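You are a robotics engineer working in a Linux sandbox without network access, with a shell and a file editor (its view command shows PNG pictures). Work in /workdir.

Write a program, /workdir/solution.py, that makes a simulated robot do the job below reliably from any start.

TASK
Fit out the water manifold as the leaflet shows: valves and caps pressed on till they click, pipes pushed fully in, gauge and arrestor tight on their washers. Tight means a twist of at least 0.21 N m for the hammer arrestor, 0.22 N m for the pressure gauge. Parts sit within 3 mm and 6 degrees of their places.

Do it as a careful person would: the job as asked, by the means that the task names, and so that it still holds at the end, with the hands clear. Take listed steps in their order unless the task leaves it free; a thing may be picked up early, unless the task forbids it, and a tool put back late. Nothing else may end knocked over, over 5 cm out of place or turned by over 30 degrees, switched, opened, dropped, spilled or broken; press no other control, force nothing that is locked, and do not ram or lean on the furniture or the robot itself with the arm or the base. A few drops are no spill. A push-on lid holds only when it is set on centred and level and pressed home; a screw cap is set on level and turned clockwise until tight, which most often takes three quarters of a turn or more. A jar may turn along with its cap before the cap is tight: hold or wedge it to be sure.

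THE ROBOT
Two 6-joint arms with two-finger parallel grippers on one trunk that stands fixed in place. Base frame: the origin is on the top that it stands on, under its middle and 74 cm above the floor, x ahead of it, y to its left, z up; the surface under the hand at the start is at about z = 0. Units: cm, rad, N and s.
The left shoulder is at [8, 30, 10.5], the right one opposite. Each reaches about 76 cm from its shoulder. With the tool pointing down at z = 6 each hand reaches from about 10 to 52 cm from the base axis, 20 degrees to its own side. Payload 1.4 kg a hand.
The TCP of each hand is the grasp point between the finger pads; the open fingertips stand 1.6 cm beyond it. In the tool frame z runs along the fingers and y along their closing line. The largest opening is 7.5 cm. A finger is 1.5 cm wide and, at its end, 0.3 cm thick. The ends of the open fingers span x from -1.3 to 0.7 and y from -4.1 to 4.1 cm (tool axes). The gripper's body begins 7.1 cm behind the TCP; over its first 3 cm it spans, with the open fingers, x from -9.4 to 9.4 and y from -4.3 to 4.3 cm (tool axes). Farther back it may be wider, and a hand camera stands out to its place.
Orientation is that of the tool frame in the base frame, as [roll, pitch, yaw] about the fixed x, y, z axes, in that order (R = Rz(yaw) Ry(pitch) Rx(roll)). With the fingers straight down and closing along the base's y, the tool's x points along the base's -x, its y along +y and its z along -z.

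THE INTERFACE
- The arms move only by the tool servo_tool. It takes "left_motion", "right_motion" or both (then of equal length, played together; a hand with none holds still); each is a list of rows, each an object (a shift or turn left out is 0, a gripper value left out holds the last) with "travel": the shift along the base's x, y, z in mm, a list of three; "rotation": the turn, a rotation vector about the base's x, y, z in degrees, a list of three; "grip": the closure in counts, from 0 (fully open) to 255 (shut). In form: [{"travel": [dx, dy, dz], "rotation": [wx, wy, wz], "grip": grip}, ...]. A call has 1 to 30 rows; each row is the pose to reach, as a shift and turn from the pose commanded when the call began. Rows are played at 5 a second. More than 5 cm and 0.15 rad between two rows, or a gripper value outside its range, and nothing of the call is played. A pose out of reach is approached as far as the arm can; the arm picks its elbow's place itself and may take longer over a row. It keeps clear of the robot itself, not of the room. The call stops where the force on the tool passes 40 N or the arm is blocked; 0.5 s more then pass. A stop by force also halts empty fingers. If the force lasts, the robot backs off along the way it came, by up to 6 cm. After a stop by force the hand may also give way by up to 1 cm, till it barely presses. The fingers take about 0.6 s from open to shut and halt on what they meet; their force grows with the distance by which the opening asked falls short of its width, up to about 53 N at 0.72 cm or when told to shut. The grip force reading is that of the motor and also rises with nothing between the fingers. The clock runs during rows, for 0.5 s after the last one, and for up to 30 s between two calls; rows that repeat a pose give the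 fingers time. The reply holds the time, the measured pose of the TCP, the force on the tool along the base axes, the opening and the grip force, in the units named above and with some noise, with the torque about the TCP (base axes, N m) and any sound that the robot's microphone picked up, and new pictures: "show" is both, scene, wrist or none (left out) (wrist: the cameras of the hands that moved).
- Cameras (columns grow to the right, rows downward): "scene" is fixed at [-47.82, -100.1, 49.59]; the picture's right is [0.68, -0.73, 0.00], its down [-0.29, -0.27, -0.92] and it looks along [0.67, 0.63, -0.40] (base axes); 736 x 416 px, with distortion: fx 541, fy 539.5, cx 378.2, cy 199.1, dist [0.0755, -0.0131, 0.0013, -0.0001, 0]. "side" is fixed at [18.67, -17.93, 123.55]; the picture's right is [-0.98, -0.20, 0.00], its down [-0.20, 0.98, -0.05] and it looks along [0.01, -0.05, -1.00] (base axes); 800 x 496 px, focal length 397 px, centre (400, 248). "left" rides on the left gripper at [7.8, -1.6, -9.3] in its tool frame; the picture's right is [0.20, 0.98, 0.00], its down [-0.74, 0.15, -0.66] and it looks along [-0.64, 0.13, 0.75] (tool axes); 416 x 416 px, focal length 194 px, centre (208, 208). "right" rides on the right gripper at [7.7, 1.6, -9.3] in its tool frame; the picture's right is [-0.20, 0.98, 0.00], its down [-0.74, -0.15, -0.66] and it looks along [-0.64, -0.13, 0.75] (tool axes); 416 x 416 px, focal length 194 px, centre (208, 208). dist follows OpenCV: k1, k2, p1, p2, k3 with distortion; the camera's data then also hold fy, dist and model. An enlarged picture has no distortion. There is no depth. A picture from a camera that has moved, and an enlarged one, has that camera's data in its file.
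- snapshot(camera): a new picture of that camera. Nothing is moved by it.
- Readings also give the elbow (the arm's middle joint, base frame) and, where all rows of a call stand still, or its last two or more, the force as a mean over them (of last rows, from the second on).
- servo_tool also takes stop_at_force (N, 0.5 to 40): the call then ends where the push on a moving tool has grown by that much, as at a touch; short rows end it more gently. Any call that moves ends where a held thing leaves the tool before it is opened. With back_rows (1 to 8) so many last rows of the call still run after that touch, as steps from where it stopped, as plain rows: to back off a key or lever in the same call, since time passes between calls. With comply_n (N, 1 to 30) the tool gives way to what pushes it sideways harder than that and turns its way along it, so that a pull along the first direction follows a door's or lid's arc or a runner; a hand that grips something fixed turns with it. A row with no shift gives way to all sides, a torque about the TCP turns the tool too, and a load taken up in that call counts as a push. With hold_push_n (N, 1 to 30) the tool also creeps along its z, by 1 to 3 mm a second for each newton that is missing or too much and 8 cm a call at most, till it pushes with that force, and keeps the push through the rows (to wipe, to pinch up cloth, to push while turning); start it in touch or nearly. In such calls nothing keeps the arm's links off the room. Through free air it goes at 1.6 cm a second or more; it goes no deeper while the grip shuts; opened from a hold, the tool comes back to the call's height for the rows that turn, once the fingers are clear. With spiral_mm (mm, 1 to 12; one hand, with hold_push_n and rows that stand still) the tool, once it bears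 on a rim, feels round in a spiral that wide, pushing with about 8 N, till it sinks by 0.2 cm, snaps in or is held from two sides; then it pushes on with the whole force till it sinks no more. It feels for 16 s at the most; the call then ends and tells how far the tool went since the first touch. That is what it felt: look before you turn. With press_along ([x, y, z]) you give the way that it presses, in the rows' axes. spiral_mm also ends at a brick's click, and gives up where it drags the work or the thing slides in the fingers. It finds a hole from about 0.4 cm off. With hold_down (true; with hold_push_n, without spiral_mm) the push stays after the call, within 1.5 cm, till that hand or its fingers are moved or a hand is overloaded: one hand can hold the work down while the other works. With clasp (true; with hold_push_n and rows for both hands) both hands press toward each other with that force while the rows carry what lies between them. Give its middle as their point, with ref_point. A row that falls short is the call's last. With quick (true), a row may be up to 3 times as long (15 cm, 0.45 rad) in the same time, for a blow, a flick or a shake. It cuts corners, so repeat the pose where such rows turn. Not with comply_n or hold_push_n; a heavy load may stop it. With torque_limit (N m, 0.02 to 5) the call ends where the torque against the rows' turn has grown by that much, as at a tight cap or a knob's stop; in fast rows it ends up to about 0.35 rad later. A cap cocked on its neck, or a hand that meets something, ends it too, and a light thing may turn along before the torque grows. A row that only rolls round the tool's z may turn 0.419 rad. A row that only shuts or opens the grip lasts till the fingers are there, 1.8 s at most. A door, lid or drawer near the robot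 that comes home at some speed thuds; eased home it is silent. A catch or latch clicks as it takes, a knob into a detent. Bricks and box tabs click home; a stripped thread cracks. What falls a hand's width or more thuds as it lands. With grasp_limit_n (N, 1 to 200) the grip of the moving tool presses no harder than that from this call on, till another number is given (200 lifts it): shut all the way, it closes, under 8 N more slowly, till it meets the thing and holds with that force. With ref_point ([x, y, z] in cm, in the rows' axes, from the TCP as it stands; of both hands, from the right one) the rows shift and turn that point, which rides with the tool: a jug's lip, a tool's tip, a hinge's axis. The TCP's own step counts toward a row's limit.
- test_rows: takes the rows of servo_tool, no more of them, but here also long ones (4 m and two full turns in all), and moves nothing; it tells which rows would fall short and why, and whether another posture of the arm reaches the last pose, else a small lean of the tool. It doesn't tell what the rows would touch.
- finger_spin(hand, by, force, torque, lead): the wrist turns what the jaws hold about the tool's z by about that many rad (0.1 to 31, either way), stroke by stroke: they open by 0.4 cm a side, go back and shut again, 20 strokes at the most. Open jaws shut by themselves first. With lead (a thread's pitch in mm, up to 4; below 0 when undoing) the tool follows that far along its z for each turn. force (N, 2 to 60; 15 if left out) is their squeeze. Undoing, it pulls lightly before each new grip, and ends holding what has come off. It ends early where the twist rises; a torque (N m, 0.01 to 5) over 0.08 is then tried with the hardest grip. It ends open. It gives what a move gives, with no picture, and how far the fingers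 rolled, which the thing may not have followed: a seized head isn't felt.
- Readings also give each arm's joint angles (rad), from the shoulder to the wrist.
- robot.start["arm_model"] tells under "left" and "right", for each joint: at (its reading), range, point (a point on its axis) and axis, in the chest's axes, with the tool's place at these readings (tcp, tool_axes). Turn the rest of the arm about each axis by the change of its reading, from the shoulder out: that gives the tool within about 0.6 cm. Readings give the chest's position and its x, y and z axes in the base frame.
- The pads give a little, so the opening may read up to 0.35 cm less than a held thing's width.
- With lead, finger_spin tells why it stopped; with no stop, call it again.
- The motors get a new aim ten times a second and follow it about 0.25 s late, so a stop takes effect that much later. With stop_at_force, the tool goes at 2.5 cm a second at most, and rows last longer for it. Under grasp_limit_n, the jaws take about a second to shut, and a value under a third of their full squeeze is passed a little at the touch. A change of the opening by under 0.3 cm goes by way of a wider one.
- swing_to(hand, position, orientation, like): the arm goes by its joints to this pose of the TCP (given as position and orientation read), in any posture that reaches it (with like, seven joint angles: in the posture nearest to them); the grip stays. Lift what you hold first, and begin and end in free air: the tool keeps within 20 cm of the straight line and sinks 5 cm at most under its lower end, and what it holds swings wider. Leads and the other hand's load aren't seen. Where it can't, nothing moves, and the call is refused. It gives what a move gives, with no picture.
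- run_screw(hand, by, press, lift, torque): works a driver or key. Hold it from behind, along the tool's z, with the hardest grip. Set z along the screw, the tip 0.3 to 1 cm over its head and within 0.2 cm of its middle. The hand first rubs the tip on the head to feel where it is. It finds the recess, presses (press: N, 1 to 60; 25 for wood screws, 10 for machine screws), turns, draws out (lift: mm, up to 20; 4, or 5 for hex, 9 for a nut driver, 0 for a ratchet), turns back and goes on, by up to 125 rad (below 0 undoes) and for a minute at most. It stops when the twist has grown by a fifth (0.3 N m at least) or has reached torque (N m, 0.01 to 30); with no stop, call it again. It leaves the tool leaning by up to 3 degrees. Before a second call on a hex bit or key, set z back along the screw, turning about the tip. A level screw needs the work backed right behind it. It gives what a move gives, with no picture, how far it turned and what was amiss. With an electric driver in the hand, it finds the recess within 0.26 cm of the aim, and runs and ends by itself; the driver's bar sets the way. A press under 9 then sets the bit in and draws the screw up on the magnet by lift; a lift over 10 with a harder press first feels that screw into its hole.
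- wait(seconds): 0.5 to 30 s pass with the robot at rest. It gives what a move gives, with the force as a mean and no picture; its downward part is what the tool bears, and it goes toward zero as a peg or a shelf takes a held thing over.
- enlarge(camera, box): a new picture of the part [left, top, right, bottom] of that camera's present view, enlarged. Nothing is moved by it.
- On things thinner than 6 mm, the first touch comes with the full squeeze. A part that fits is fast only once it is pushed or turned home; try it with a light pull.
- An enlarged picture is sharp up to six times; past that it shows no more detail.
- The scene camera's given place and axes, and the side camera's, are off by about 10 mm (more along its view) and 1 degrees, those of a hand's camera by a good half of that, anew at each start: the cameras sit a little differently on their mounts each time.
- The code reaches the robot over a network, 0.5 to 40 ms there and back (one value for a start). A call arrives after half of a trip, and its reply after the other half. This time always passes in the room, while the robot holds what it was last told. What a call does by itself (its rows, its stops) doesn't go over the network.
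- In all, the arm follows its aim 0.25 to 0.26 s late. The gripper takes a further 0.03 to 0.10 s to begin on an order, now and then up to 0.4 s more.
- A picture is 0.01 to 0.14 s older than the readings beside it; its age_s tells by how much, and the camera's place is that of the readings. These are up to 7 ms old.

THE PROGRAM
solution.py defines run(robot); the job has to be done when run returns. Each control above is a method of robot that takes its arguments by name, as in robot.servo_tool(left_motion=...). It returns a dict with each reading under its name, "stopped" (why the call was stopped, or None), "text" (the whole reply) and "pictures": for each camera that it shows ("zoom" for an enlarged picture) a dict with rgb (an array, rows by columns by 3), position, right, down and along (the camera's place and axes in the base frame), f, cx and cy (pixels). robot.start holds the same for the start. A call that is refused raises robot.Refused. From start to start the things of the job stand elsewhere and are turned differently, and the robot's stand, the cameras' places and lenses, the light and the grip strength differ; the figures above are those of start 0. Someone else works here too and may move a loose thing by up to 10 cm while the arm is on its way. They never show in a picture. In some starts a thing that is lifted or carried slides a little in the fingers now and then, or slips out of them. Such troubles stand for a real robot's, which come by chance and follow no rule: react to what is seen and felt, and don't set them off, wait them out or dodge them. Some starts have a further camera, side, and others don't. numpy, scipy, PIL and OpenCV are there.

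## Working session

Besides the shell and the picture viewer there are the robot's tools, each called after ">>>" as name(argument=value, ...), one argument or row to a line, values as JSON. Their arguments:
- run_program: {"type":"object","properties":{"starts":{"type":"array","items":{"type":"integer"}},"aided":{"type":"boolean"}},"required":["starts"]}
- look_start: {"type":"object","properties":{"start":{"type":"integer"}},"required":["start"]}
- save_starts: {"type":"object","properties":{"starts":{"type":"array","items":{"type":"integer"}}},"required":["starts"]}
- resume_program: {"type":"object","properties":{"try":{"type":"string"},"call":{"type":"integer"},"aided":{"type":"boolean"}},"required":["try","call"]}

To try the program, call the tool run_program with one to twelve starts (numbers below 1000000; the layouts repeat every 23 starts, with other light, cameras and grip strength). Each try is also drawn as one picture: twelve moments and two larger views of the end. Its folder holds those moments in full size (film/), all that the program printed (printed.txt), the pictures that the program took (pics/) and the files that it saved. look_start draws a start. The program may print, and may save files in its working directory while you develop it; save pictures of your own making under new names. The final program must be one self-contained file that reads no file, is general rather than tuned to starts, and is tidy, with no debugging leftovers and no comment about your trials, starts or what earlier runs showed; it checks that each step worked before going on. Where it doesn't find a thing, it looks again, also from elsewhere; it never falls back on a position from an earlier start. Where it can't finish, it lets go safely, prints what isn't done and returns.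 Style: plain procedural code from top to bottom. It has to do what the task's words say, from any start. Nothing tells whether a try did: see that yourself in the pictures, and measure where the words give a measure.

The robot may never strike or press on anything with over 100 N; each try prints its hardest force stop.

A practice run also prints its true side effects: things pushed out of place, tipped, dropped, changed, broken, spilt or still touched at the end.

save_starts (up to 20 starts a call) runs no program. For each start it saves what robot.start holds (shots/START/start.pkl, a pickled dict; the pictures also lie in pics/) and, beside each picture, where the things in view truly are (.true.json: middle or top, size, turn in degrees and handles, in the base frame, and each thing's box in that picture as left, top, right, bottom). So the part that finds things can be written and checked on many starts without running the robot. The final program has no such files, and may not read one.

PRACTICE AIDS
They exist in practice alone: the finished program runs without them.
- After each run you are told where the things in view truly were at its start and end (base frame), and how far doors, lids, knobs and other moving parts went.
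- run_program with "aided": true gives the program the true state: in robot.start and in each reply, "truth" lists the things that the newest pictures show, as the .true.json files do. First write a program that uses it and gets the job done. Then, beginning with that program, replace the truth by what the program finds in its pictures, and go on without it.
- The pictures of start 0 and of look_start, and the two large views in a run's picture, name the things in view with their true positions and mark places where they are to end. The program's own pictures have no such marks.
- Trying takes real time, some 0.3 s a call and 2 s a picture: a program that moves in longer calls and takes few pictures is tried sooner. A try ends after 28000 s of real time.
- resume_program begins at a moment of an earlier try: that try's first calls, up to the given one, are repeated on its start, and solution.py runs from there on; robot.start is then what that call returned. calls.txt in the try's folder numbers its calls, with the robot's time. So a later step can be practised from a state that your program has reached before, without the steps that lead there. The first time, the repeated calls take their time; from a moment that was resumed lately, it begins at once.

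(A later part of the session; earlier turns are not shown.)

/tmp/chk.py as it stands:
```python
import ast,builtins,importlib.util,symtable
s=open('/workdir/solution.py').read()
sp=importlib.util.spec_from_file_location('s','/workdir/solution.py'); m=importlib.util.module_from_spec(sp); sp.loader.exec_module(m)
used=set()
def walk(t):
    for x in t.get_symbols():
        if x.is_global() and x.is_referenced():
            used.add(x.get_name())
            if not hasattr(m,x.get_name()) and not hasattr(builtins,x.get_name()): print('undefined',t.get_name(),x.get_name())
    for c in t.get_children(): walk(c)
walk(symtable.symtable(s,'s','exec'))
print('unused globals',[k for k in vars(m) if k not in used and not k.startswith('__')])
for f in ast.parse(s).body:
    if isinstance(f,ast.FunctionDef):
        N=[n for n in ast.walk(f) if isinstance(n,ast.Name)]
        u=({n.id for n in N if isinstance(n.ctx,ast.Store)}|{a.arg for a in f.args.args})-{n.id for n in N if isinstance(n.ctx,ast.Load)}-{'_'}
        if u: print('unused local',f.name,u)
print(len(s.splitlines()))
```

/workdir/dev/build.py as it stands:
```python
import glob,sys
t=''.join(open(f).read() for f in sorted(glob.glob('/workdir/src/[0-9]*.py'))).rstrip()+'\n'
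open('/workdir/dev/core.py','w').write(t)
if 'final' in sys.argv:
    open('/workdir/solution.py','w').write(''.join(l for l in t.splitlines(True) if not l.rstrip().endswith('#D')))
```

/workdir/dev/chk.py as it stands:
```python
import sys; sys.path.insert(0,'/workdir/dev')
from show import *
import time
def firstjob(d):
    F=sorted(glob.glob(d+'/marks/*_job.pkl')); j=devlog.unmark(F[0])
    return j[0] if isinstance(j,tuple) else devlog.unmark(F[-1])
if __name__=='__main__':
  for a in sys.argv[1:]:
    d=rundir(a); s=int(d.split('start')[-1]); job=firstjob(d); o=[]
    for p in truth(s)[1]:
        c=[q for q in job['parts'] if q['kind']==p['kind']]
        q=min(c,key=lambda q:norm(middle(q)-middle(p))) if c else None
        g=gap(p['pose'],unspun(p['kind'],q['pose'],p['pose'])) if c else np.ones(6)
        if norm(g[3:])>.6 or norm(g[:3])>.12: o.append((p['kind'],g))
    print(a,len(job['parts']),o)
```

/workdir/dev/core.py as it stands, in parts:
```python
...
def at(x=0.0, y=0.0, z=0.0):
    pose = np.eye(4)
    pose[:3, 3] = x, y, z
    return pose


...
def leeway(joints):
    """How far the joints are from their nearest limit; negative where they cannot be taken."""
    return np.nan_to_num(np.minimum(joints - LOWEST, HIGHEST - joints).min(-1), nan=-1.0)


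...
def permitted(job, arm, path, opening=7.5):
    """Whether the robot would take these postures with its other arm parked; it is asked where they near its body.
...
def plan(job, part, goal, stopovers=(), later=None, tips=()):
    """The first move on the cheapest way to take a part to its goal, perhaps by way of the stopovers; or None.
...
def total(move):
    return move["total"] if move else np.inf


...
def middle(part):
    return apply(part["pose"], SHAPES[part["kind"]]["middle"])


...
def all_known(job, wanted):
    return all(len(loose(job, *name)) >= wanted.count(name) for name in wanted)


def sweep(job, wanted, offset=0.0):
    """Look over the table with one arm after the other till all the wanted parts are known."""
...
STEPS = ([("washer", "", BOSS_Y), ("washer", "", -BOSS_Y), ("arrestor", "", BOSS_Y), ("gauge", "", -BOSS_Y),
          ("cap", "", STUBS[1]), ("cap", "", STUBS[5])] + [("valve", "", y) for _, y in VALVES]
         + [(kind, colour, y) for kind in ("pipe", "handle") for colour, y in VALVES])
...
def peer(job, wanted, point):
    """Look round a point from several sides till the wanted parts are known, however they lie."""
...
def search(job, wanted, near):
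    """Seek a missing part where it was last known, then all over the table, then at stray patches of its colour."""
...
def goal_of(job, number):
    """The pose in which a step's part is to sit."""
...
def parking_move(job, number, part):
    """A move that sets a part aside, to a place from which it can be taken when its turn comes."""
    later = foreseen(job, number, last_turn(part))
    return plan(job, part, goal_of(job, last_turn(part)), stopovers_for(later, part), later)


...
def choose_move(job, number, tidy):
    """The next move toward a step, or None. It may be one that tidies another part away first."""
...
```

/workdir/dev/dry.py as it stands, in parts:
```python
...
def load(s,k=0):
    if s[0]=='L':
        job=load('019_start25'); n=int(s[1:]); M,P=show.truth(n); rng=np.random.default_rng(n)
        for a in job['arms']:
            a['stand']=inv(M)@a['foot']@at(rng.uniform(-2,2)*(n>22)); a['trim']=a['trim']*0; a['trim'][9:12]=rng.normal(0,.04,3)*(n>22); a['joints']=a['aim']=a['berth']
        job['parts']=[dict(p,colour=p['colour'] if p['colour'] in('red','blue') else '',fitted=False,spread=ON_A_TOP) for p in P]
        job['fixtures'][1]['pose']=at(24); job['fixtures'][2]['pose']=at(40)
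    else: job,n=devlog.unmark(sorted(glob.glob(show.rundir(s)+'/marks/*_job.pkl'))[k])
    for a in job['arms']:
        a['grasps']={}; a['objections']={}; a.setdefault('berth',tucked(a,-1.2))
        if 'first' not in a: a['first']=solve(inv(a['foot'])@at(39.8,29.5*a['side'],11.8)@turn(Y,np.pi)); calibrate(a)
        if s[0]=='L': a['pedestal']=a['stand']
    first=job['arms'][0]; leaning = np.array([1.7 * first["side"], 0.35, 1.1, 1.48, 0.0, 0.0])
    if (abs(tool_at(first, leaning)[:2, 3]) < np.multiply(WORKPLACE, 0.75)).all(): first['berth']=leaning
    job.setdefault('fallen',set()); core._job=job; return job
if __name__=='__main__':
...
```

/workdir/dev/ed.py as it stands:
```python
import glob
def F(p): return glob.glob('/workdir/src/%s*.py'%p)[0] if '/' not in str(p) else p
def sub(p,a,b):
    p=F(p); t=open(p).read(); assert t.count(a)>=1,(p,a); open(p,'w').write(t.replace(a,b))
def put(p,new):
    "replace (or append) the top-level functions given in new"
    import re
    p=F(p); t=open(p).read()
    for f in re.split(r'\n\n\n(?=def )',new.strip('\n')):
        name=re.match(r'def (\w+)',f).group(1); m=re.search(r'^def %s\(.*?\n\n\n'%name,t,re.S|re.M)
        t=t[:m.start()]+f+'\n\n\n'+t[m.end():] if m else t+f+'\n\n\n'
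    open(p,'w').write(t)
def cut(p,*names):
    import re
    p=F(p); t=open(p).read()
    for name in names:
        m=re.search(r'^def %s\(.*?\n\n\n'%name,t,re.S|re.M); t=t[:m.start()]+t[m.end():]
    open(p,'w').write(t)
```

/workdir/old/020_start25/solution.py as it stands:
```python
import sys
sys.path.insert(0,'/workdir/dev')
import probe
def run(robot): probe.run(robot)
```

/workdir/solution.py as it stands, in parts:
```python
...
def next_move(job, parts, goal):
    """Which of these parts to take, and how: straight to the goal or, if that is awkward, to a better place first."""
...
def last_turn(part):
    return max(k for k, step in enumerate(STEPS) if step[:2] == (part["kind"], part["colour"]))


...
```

View /workdir/runs/037_start466/film.png

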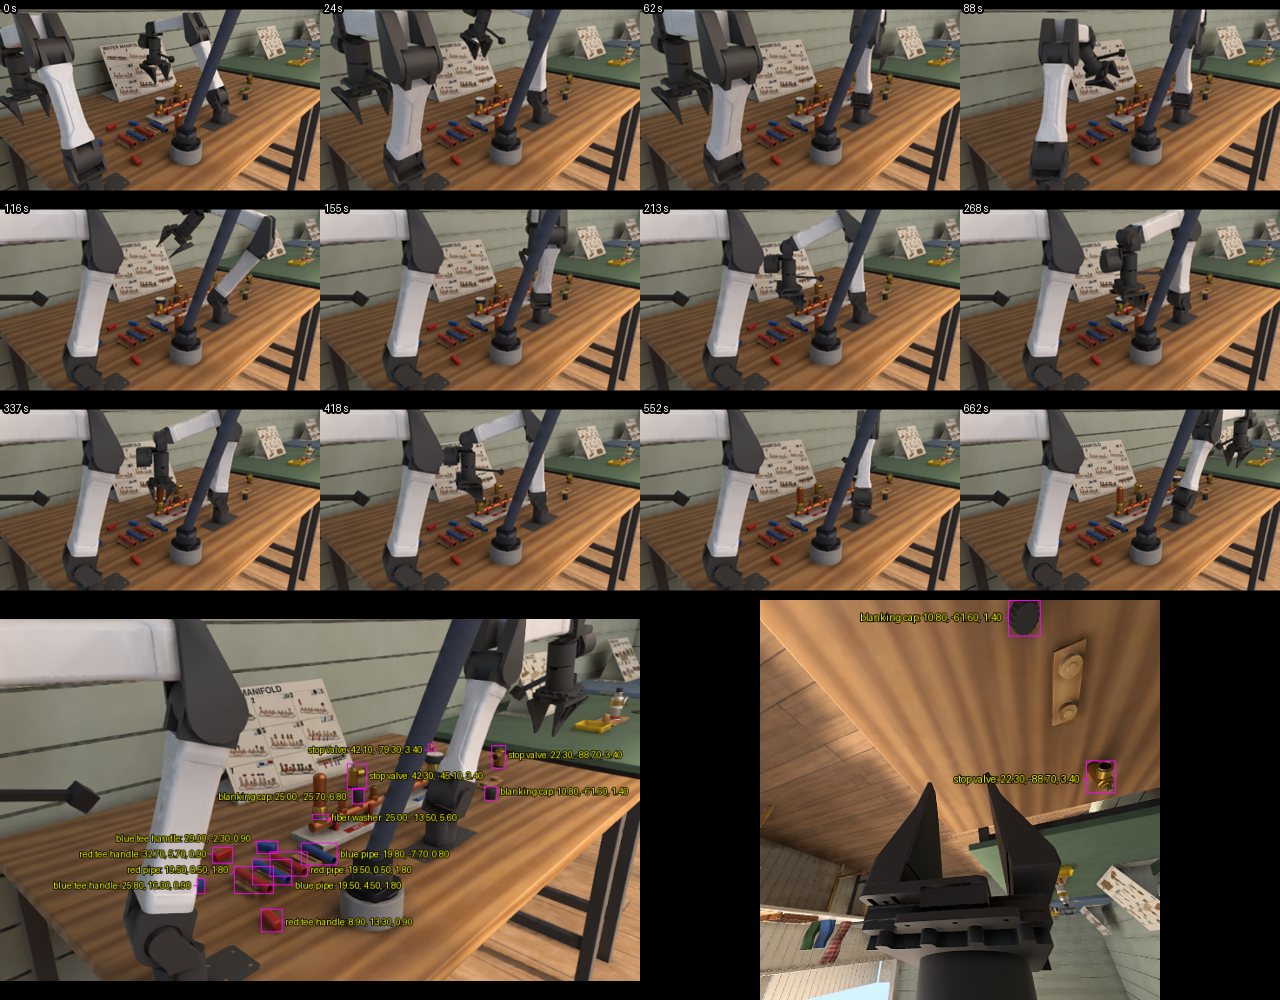

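View /workdir/runs/037_start463/film.png

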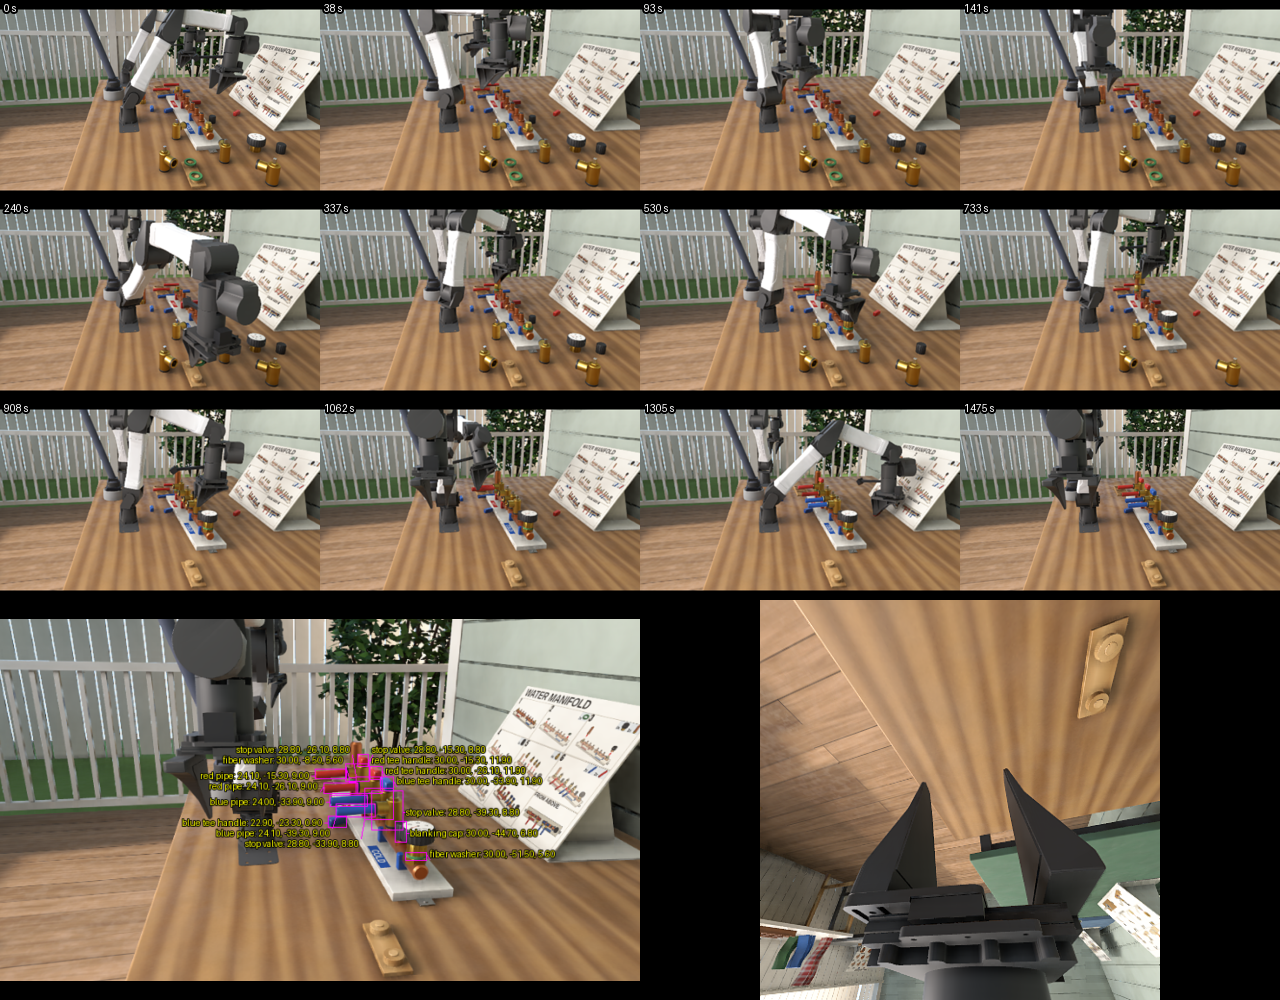

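```bash
cd /workdir; python dev/pv.py 037_start466 639-700; cp v/a.png v/b.png; python dev/pv.py 037_start463 1797-1977; tail -45 runs/037_start466/calls.txt | grep servo | cut -c1-100
```

```text
42
55
611 623.0 s servo_tool
612 624.4 s servo_tool
615 625.8 s servo_tool
616 627.1 s servo_tool
617 629.1 s servo_tool
619 637.4 s servo_tool
620 638.5 s servo_tool
629 646.9 s servo_tool
630 648.2 s servo_tool
642 653.4 s servo_tool
655 662.5 s servo_tool
```

View /workdir/v/b.png

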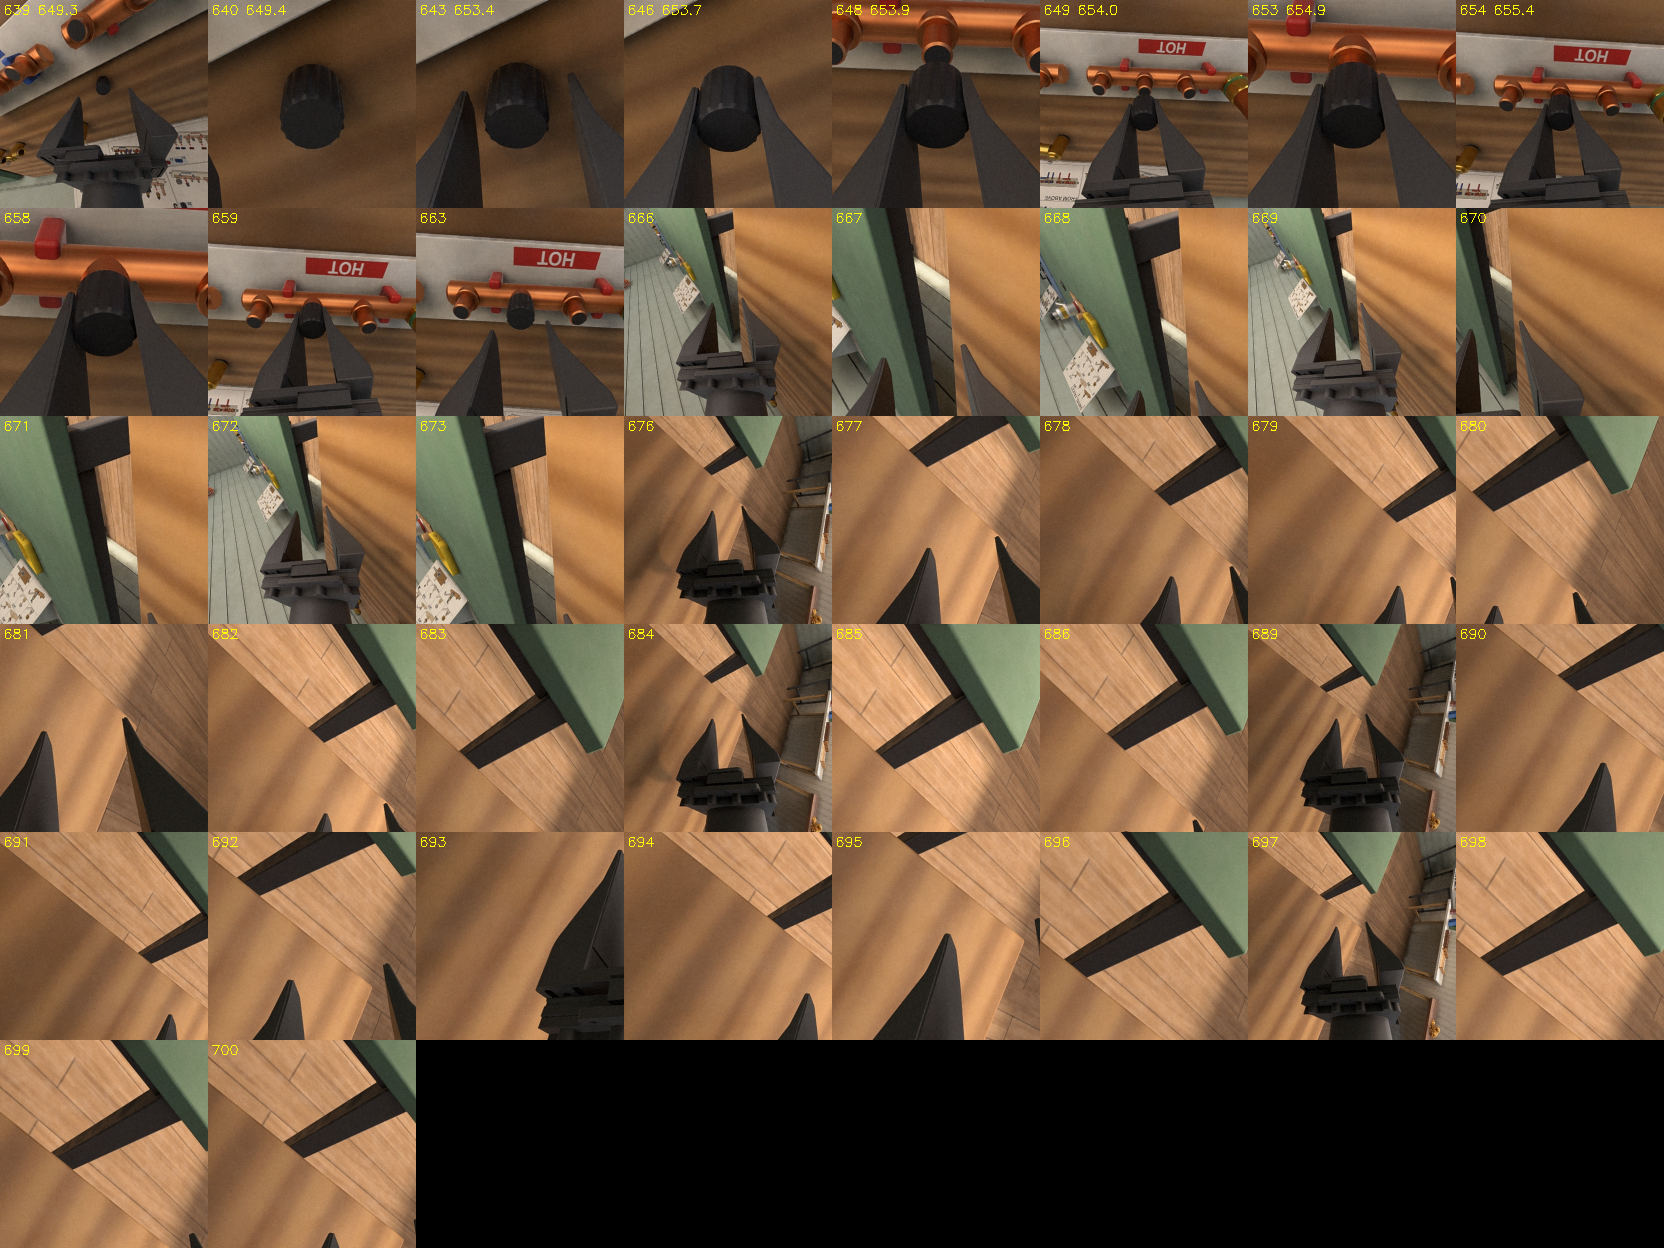

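View /workdir/v/a.png

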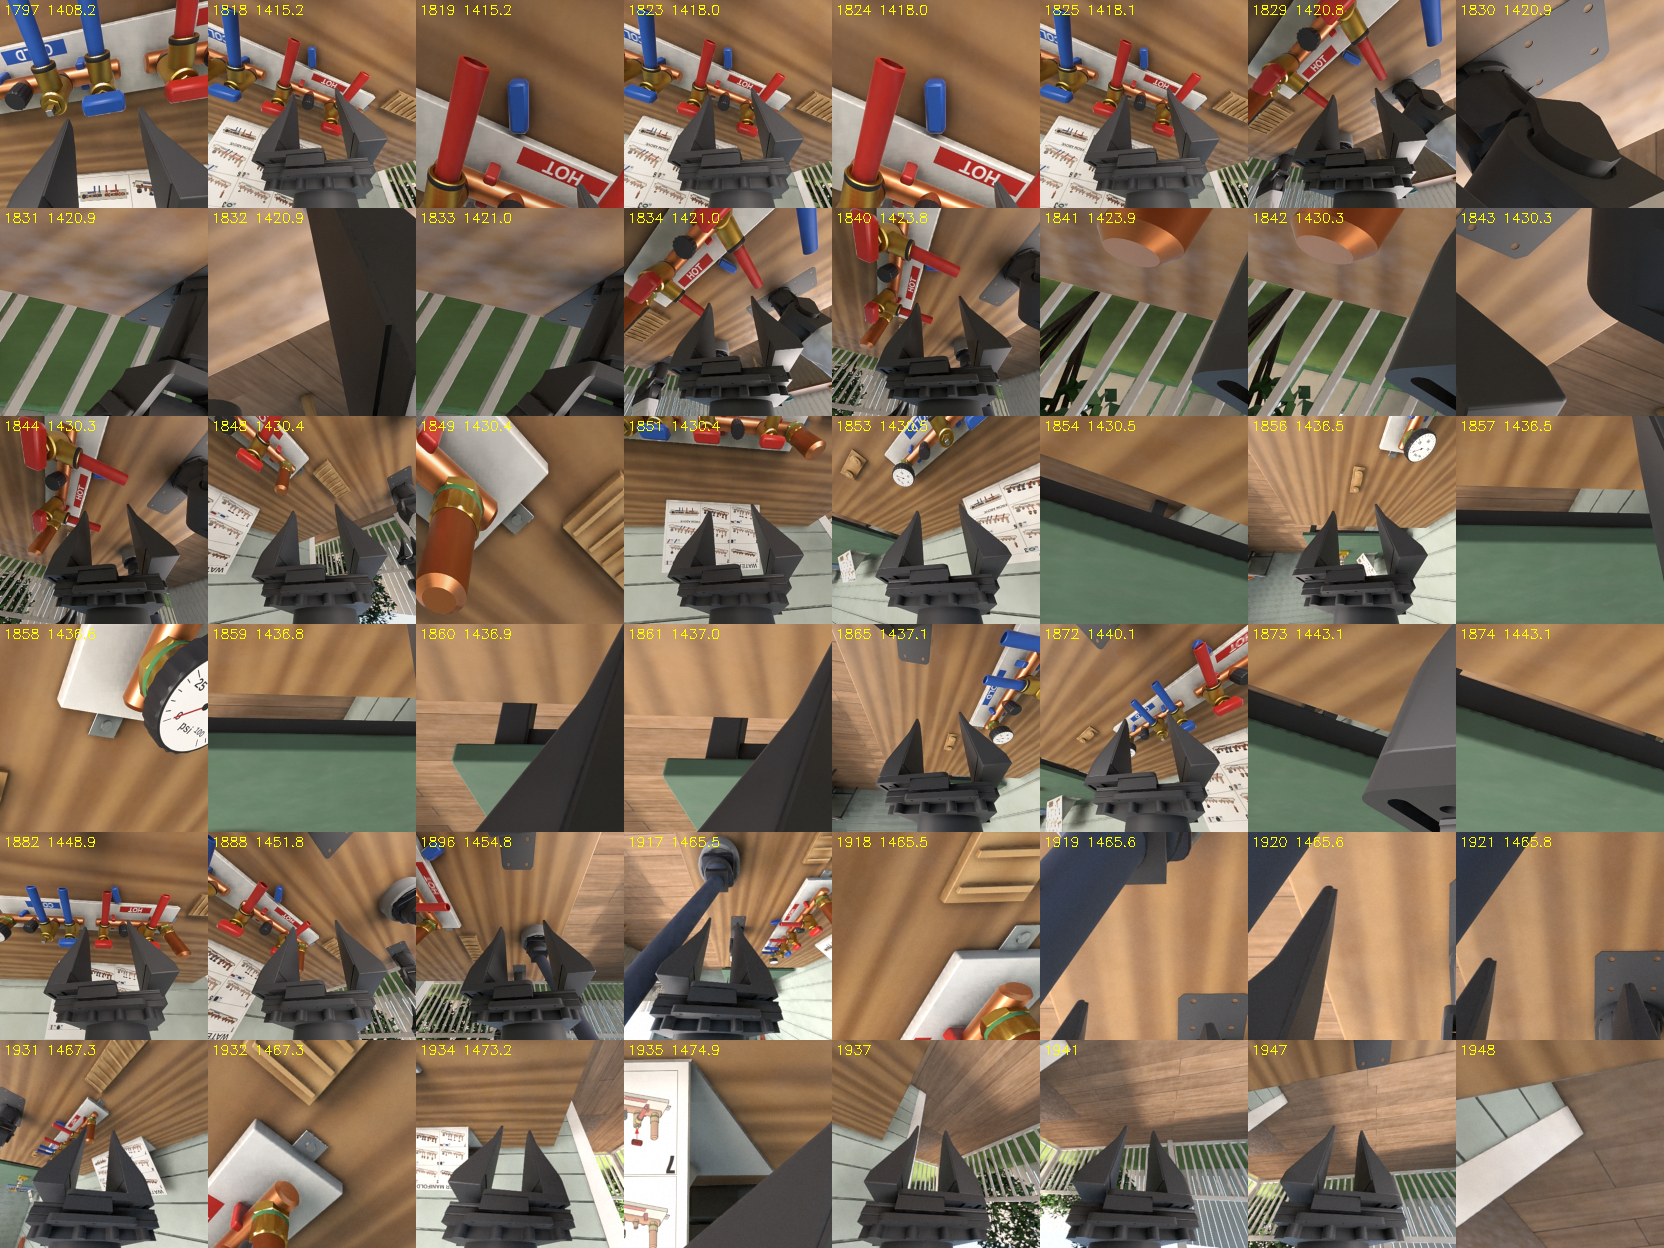

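```bash
cd /workdir; cp -r src old/src_1920; python - <<'E'
import sys; sys.path.insert(0,'dev')
from ed import sub
sub(90, '''def search(job, wanted, near):
    """Seek a missing part where it was last known, then all over the table, then at stray patches of its colour."""
    peer(job, wanted, near)
    job["hints"], visited = [], [near]
    sweep(job, wanted, 0.25)
''', '''def search(job, wanted, near, thorough=False):
    """Seek a missing part where it was last known, then all over the table, then at stray patches of its colour."""
    peer(job, wanted, near)
    job["hints"], visited = [], [near]
    sweep(job, wanted, 0.25, thorough)
''')
sub(75, '''def sweep(job, wanted, offset=0.0):
    """Look over the table with one arm after the other till all the wanted parts are known."""
''', '''def sweep(job, wanted, offset=0.0, thorough=False):
    """Look over the table with one arm after the other; unless thorough, only till all the wanted parts are known."""
''')
sub(75, '''            if all_known(job, wanted):
                return
''', '''            if all_known(job, wanted) and not thorough:
                return
''')
sub(90, '''search(job, wanted + wanted[:searches - 1], near)''', '''search(job, wanted + wanted[:searches - 1], near, searches > 1)''')
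sub(90, '''        move = choose_move(job, number, attempt < 10)
''', '''        # Where no grasp has room, the hand gives up some of the margin that its outline allows.
        job["squeeze"] = 0.2 * searches
        move = choose_move(job, number, attempt < 10)
''')
sub(90, '''"setbacks": [], "hints": [], "fallen": set(), "mishaps"''', '''"setbacks": [], "hints": [], "fallen": set(), "squeeze": 0.0,
            "mishaps"''')
sub(65, '''    if rooms.min() < -0.1 - slack or leeway(above) < -0.02 or not permitted(job, arm, [above, *joints[::-1]], opening):
''', '''    if (rooms.min() < -0.1 - slack - job["squeeze"] or leeway(above) < -0.02
            or not permitted(job, arm, [above, *joints[::-1]], opening)):
''')
sub(68, '''                         and all(norm(point - other) > 2 for other in tried)]''', '''                         and any(norm(point - each["stand"][:3, 3]) < REACH for each in job["arms"])
                         and all(norm(point - other) > 2 for other in tried)]''')
sub(68, '''# How far across and along the manifold parts are sought.
WORKPLACE = (46, 78)
''', '''# How far across and along the manifold parts are sought, and how far from an arm's foot.
WORKPLACE, REACH = (46, 78), 73
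''')
E
sed -i "s/job.setdefault('fallen',set());/job.setdefault('fallen',set()); job.setdefault('squeeze',0.0);/" dev/dry.py
python dev/build.py
cat > /tmp/t.py <<'E'
import sys; sys.path.insert(0,'/workdir/dev')
from dry import *
job=load('035_start118')
h=min(job['parts'],key=lambda p:norm(middle(p)-[-7.1,6.7,.9])); print(h['kind'],middle(h))
for n in (11,12,13,17):
  for dy in (0,-.15):
    p=dict(h,pose=at(y=dy)@h['pose'])
    j=dict(job,parts=[p]+[dict(kind=STEPS[k][0],colour=STEPS[k][1],fitted=True,pose=goal_of(dict(parts=[]),k)) for k in range(n)])
    r=[]
    for sq in (0,.2,.4):
        j['squeeze']=sq; r.append(round(total(plan(j,p,goal_of(j,17))),1))
    j['squeeze']=0
    print(n,dy,r,round(total(parking_move(j,n,p)),1) if n<13 and dy==0 else '',flush=True)
E
OMP_NUM_THREADS=1 timeout 60 python /tmp/t.py; dev/lg 035_start118 | grep -E "CLEAR|MOVE handle"; python -c "
import json,numpy as np,glob
for n in (666,676):
    j=json.load(open(glob.glob('runs/037_start466/pics/%d_*.json'%n)[0])); p=np.array(j['position']); a=np.array(j['along'])*np.cos(.45)-np.array(j['down'])*np.sin(.45); print(p-a*p[2]/a[2])"
```

```text
handle [-7.25  6.64  1.2 ]
11 0 [inf, inf, inf] inf
11 -0.15 [inf, inf, inf] 
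12 0 [inf, inf, inf] inf
12 -0.15 [inf, inf, inf] 
13 0 [inf, inf, inf] 
13 -0.15 [inf, inf, inf] 
17 0 [inf, inf, inf] 
17 -0.15 [inf, inf, inf] 
 552 619.6 CLEAR handle [-7.25 6.64 1.2] inf 21.72
 552 619.6 MOVE handle right 1.6 21.72 False [-7.25 6.64 1.2] [-0. -0. 1.] [0.41 -0.26 2.44 0.81 -0. 0.01]
1157 1031.5 CLEAR handle [-13.85 9.76 1.14] inf 13.024
1157 1031.5 MOVE handle left 1.6 13.024 False [-13.85 9.76 1.14] [-0. 0. 1.] [-1.39 0.87 0.95 0.91 0.11 0.2]
1531 1276.8 CLEAR handle [7.51 15.23 1.] 15.943 10.266
1531 1276.8 MOVE handle right 1.6 10.266 False [7.51 15.23 1.] [0. -0. 1.] [0.36 0.63 1.43 1.16 -0.08 0.47]
1557 1307.2 MOVE handle right 4.0 4.036 True [-14.97 35.85 1.] [-0. 0. 1.] [1.39 0.49 1.6 0.89 -0.02 -0.16]
1596 1347.6 MOVE handle right 4.0 4.067 True [19.93 -0.1 0.9] [-0. -0. 1.] [-0.05 0.69 1.29 1.02 0.07 0.84]
1639 1387.9 MOVE handle right 4.0 4.11 True [-22.92 -26.9 1.05] [0. -0. 1.] [-1.75 0.1 2.13 0.84 0.01 1.41]
1684 1434.1 MOVE handle right 1.6 5.969 True [-17.2 24.15 1.18] [0. 0. 1.] [1.4 0.14 2.07 0.85 -0.01 -0.16]
[  -3.76403684 -110.14397582    0.        ]
[  -5.92360783 -108.50563648    0.        ]
```

```bash
cd /workdir; python dev/build.py final; python /tmp/chk.py | grep -v "undefined top"; awk 'length>120' solution.py; cat > /tmp/t.py <<'E'
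import sys; sys.path.insert(0,'/workdir/dev')
from dry import *
for k in map(int,sys.argv[1:]):
  job=load('035_start118',k); n=sum(p['fitted'] for p in job['parts'])
  h=min(job['parts'],key=lambda p:norm(middle(p)-[-7.1,6.7,.9])); P=h['pose']
  for d in ((0,0,0),(.2,0,-.3),(.4,0,-.3)):
    h['pose']=at(*d)@P; r=[]
    for sq in (0,.25,.5):
        job['squeeze']=sq; r.append(round(total(plan(job,h,goal_of(job,17))),1))
    job['squeeze']=0
    print(k,n,d,np.array(r),round(total(parking_move(job,n,h)),1),flush=True)
E
(OMP_NUM_THREADS=1 timeout 40 python /tmp/t.py 0 3 4 > /tmp/a.txt 2>&1 & OMP_NUM_THREADS=1 timeout 40 python /tmp/t.py 2 5 6 > /tmp/b.txt 2>&1; wait); cat /tmp/a.txt /tmp/b.txt; dev/lg 035_start118 0 700 | grep -E "STEP|CLEAR"; awk '{printf "%s", substr($4,1,2)=="se"?".":substr($4,1,2)=="sn"?"S":substr($4,1,1)} NR%100==0{print " "NR}' runs/037_start463/calls.txt | head -10
```

```text
unused globals ['run']
2037
0 0 (0, 0, 0) [9.8 9.8 9.8] 21.5
0 0 (0.2, 0, -0.3) [ inf 36.9 36.9] inf
0 0 (0.4, 0, -0.3) [ inf 53.2 53.2] inf
3 3 (0, 0, 0) [9.8 9.8 9.8] 21.6
3 3 (0.2, 0, -0.3) [ inf 37.1 37.1] inf
3 3 (0.4, 0, -0.3) [ inf 53.2 53.2] inf
2 2 (0, 0, 0) [9.8 9.8 9.8] 21.5
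2 2 (0.2, 0, -0.3) [ inf 37.1 37.1] inf
2 2 (0.4, 0, -0.3) [ inf 53.1 53.1] inf
5 4 (0, 0, 0) [0.4 0.4 0.4] 12.0
5 4 (0.2, 0, -0.3) [0.3 0.3 0.3] 12.0
5 4 (0.4, 0, -0.3) [0.2 0.2 0.2] 12.0
6 5 (0, 0, 0) [0.4 0.4 0.4] 12.0
6 5 (0.2, 0, -0.3) [0.3 0.3 0.3] 12.0
6 5 (0.4, 0, -0.3) [0.2 0.2 0.2] 12.0
 228 160.4 STEP 0 washer 21.5
 290 210.9 STEP 1 washer -21.5
 327 264.6 STEP 2 arrestor 21.5
 428 436.2 STEP 3 gauge -21.5
 495 610.5 STEP 4 cap 9.3
 552 619.6 CLEAR handle [-7.25 6.64 1.2] inf 21.72
 584 658.8 STEP 4 cap 9.3
 615 697.6 STEP 5 cap -14.7
 646 751.1 STEP 6 valve 14.7
 697 793.7 STEP 7 valve 3.9
...e.e.e...e.e.e.S.S.S.S.S.S.S.S..S.S.S.S.S.S.S.S.ttt.S.S.S.S.St.Stttt.tttttttt.Stttttttttttt.Sttttt 100
tt.S.St.St.St.Seeeeeeeeet.Seeeee.Seee.Seeeeeeee.Seeett.Sttttt.Seetttt.Settttt.Seeeeeettttttttttttttt 200
ttttttttttttttttt.ttttttttttttttttttttttttttttttt..See..e..e.ee..ee....ee...e...Se..e..e.ee..ee....e 300
e...ettttttttttttttttttttttttttttttttttttttt..Se..e..e.ee..ee....................................... 400
....e..See..e..e..e..ee..ee..........................................etttttttttttttttttttttttttttttt 500
tttttttttttttt.ttttt..Se..e..e.ee..ee...ee...e...Se..e..e..ee..ee...ee...ettttttttttttttttttttttt.tt 600
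ttttttttttttttt..Seee..e..e..ee..ee...ee...etttttttttttttt.t..Seee..e..e.ee..ee...ee...etttttttttttt 700
..Se..e..e.ee..ee...ee...ettt..See..e..et..e.....etttttttttttttttttttttttttttttttttttttttttttttttttt 800
ttttttttttttttttttttttttttttttt..See..e..e.ee..ee...ee...etttttttttttttttttttttttttttttttttttttttttt 900
ttttttttttttttttttttttttttttttttttttttttttttttttttttttttttttttttttttttttttttttttttttttttttttttttttt. 1000
```

```bash
cd /workdir; cp solution.py old/solution_1923.py; python - <<'E'
import sys; sys.path.insert(0,'dev')
from ed import sub
sub(90, '''        if_left = 0 if part is chosen else total(next_move(soon, [part], goal_of(job, last_turn(part))))
        move = parking_move(job, number, part) if if_left > 14 else None
''', '''        goal = goal_of(job, last_turn(part))
        if_left = 0 if part is chosen else total(next_move(soon, [part], goal))
        move = parking_move(job, number, part) if if_left > 14 else None
        alone = dict(soon, parts=[other for other in soon["parts"] if other.get("fitted", True)])
        if move is None and if_left == np.inf and next_move(alone, [part], goal) is None:
            move = parking_move(dict(job, squeeze=0.25), number, part)
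''')
E
python dev/build.py; cat > /tmp/t.py <<'E'
import sys; sys.path.insert(0,'/workdir/dev')
from dry import *
job=load('035_start118',4)
h=min(job['parts'],key=lambda p:norm(middle(p)-[-7.1,6.7,.9])); h['pose']=at(.2,0,-.3)@h['pose']
m=choose_move(job,4,True); print(m['part'] is h,m['final'],m['total'],m['width'])
E
OMP_NUM_THREADS=1 timeout 70 python /tmp/t.py && python dev/build.py final; python /tmp/chk.py | grep -v "undefined top"; awk 'length>120' solution.py; python -c "import solution; print('ok')"; cp solution.py old/solution_1930.py; diff solution.py old/solution_1810.py
```

```text
True False 48.90256999109744 1.6
unused globals ['run']
2041
ok
1060,1061c1060
<     if (rooms.min() < -0.1 - slack - job["squeeze"] or leeway(above) < -0.02
<             or not permitted(job, arm, [above, *joints[::-1]], opening)):
---
>     if rooms.min() < -0.1 - slack or leeway(above) < -0.02 or not permitted(job, arm, [above, *joints[::-1]], opening):
1196,1197c1195,1196
< # How far across and along the manifold parts are sought, and how far from an arm's foot.
< WORKPLACE, REACH = (46, 78), 73
---
> # How far across and along the manifold parts are sought.
> WORKPLACE = (46, 78)
1309d1307
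<                          and any(norm(point - each["stand"][:3, 3]) < REACH for each in job["arms"])
1436,1437c1434,1435
< def sweep(job, wanted, offset=0.0, thorough=False):
<     """Look over the table with one arm after the other; unless thorough, only till all the wanted parts are known."""
---
> def sweep(job, wanted, offset=0.0):
>     """Look over the table with one arm after the other till all the wanted parts are known."""
1441c1439
<             if all_known(job, wanted) and not thorough:
---
>             if all_known(job, wanted):
1884c1882
< def search(job, wanted, near, thorough=False):
---
> def search(job, wanted, near):
1888c1886
<     sweep(job, wanted, 0.25, thorough)
---
>     sweep(job, wanted, 0.25)
1931,1932c1929
<         goal = goal_of(job, last_turn(part))
<         if_left = 0 if part is chosen else total(next_move(soon, [part], goal))
---
>         if_left = 0 if part is chosen else total(next_move(soon, [part], goal_of(job, last_turn(part))))
1934,1936d1930
<         alone = dict(soon, parts=[other for other in soon["parts"] if other.get("fitted", True)])
<         if move is None and if_left == np.inf and next_move(alone, [part], goal) is None:
<             move = parking_move(dict(job, squeeze=0.25), number, part)
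1996,1997d1989
<         # Where no grasp has room, the hand gives up some of the margin that its outline allows.
<         job["squeeze"] = 0.2 * searches
2006c1998
<             search(job, wanted + wanted[:searches - 1], near, searches > 1)
---
>             search(job, wanted + wanted[:searches - 1], near)
2025,2026c2017
<             "setbacks": [], "hints": [], "fallen": set(), "squeeze": 0.0,
<             "mishaps": (robot.Refused, ValueError, cv2.error)}
---
>             "setbacks": [], "hints": [], "fallen": set(), "mishaps": (robot.Refused, ValueError, cv2.error)}
```

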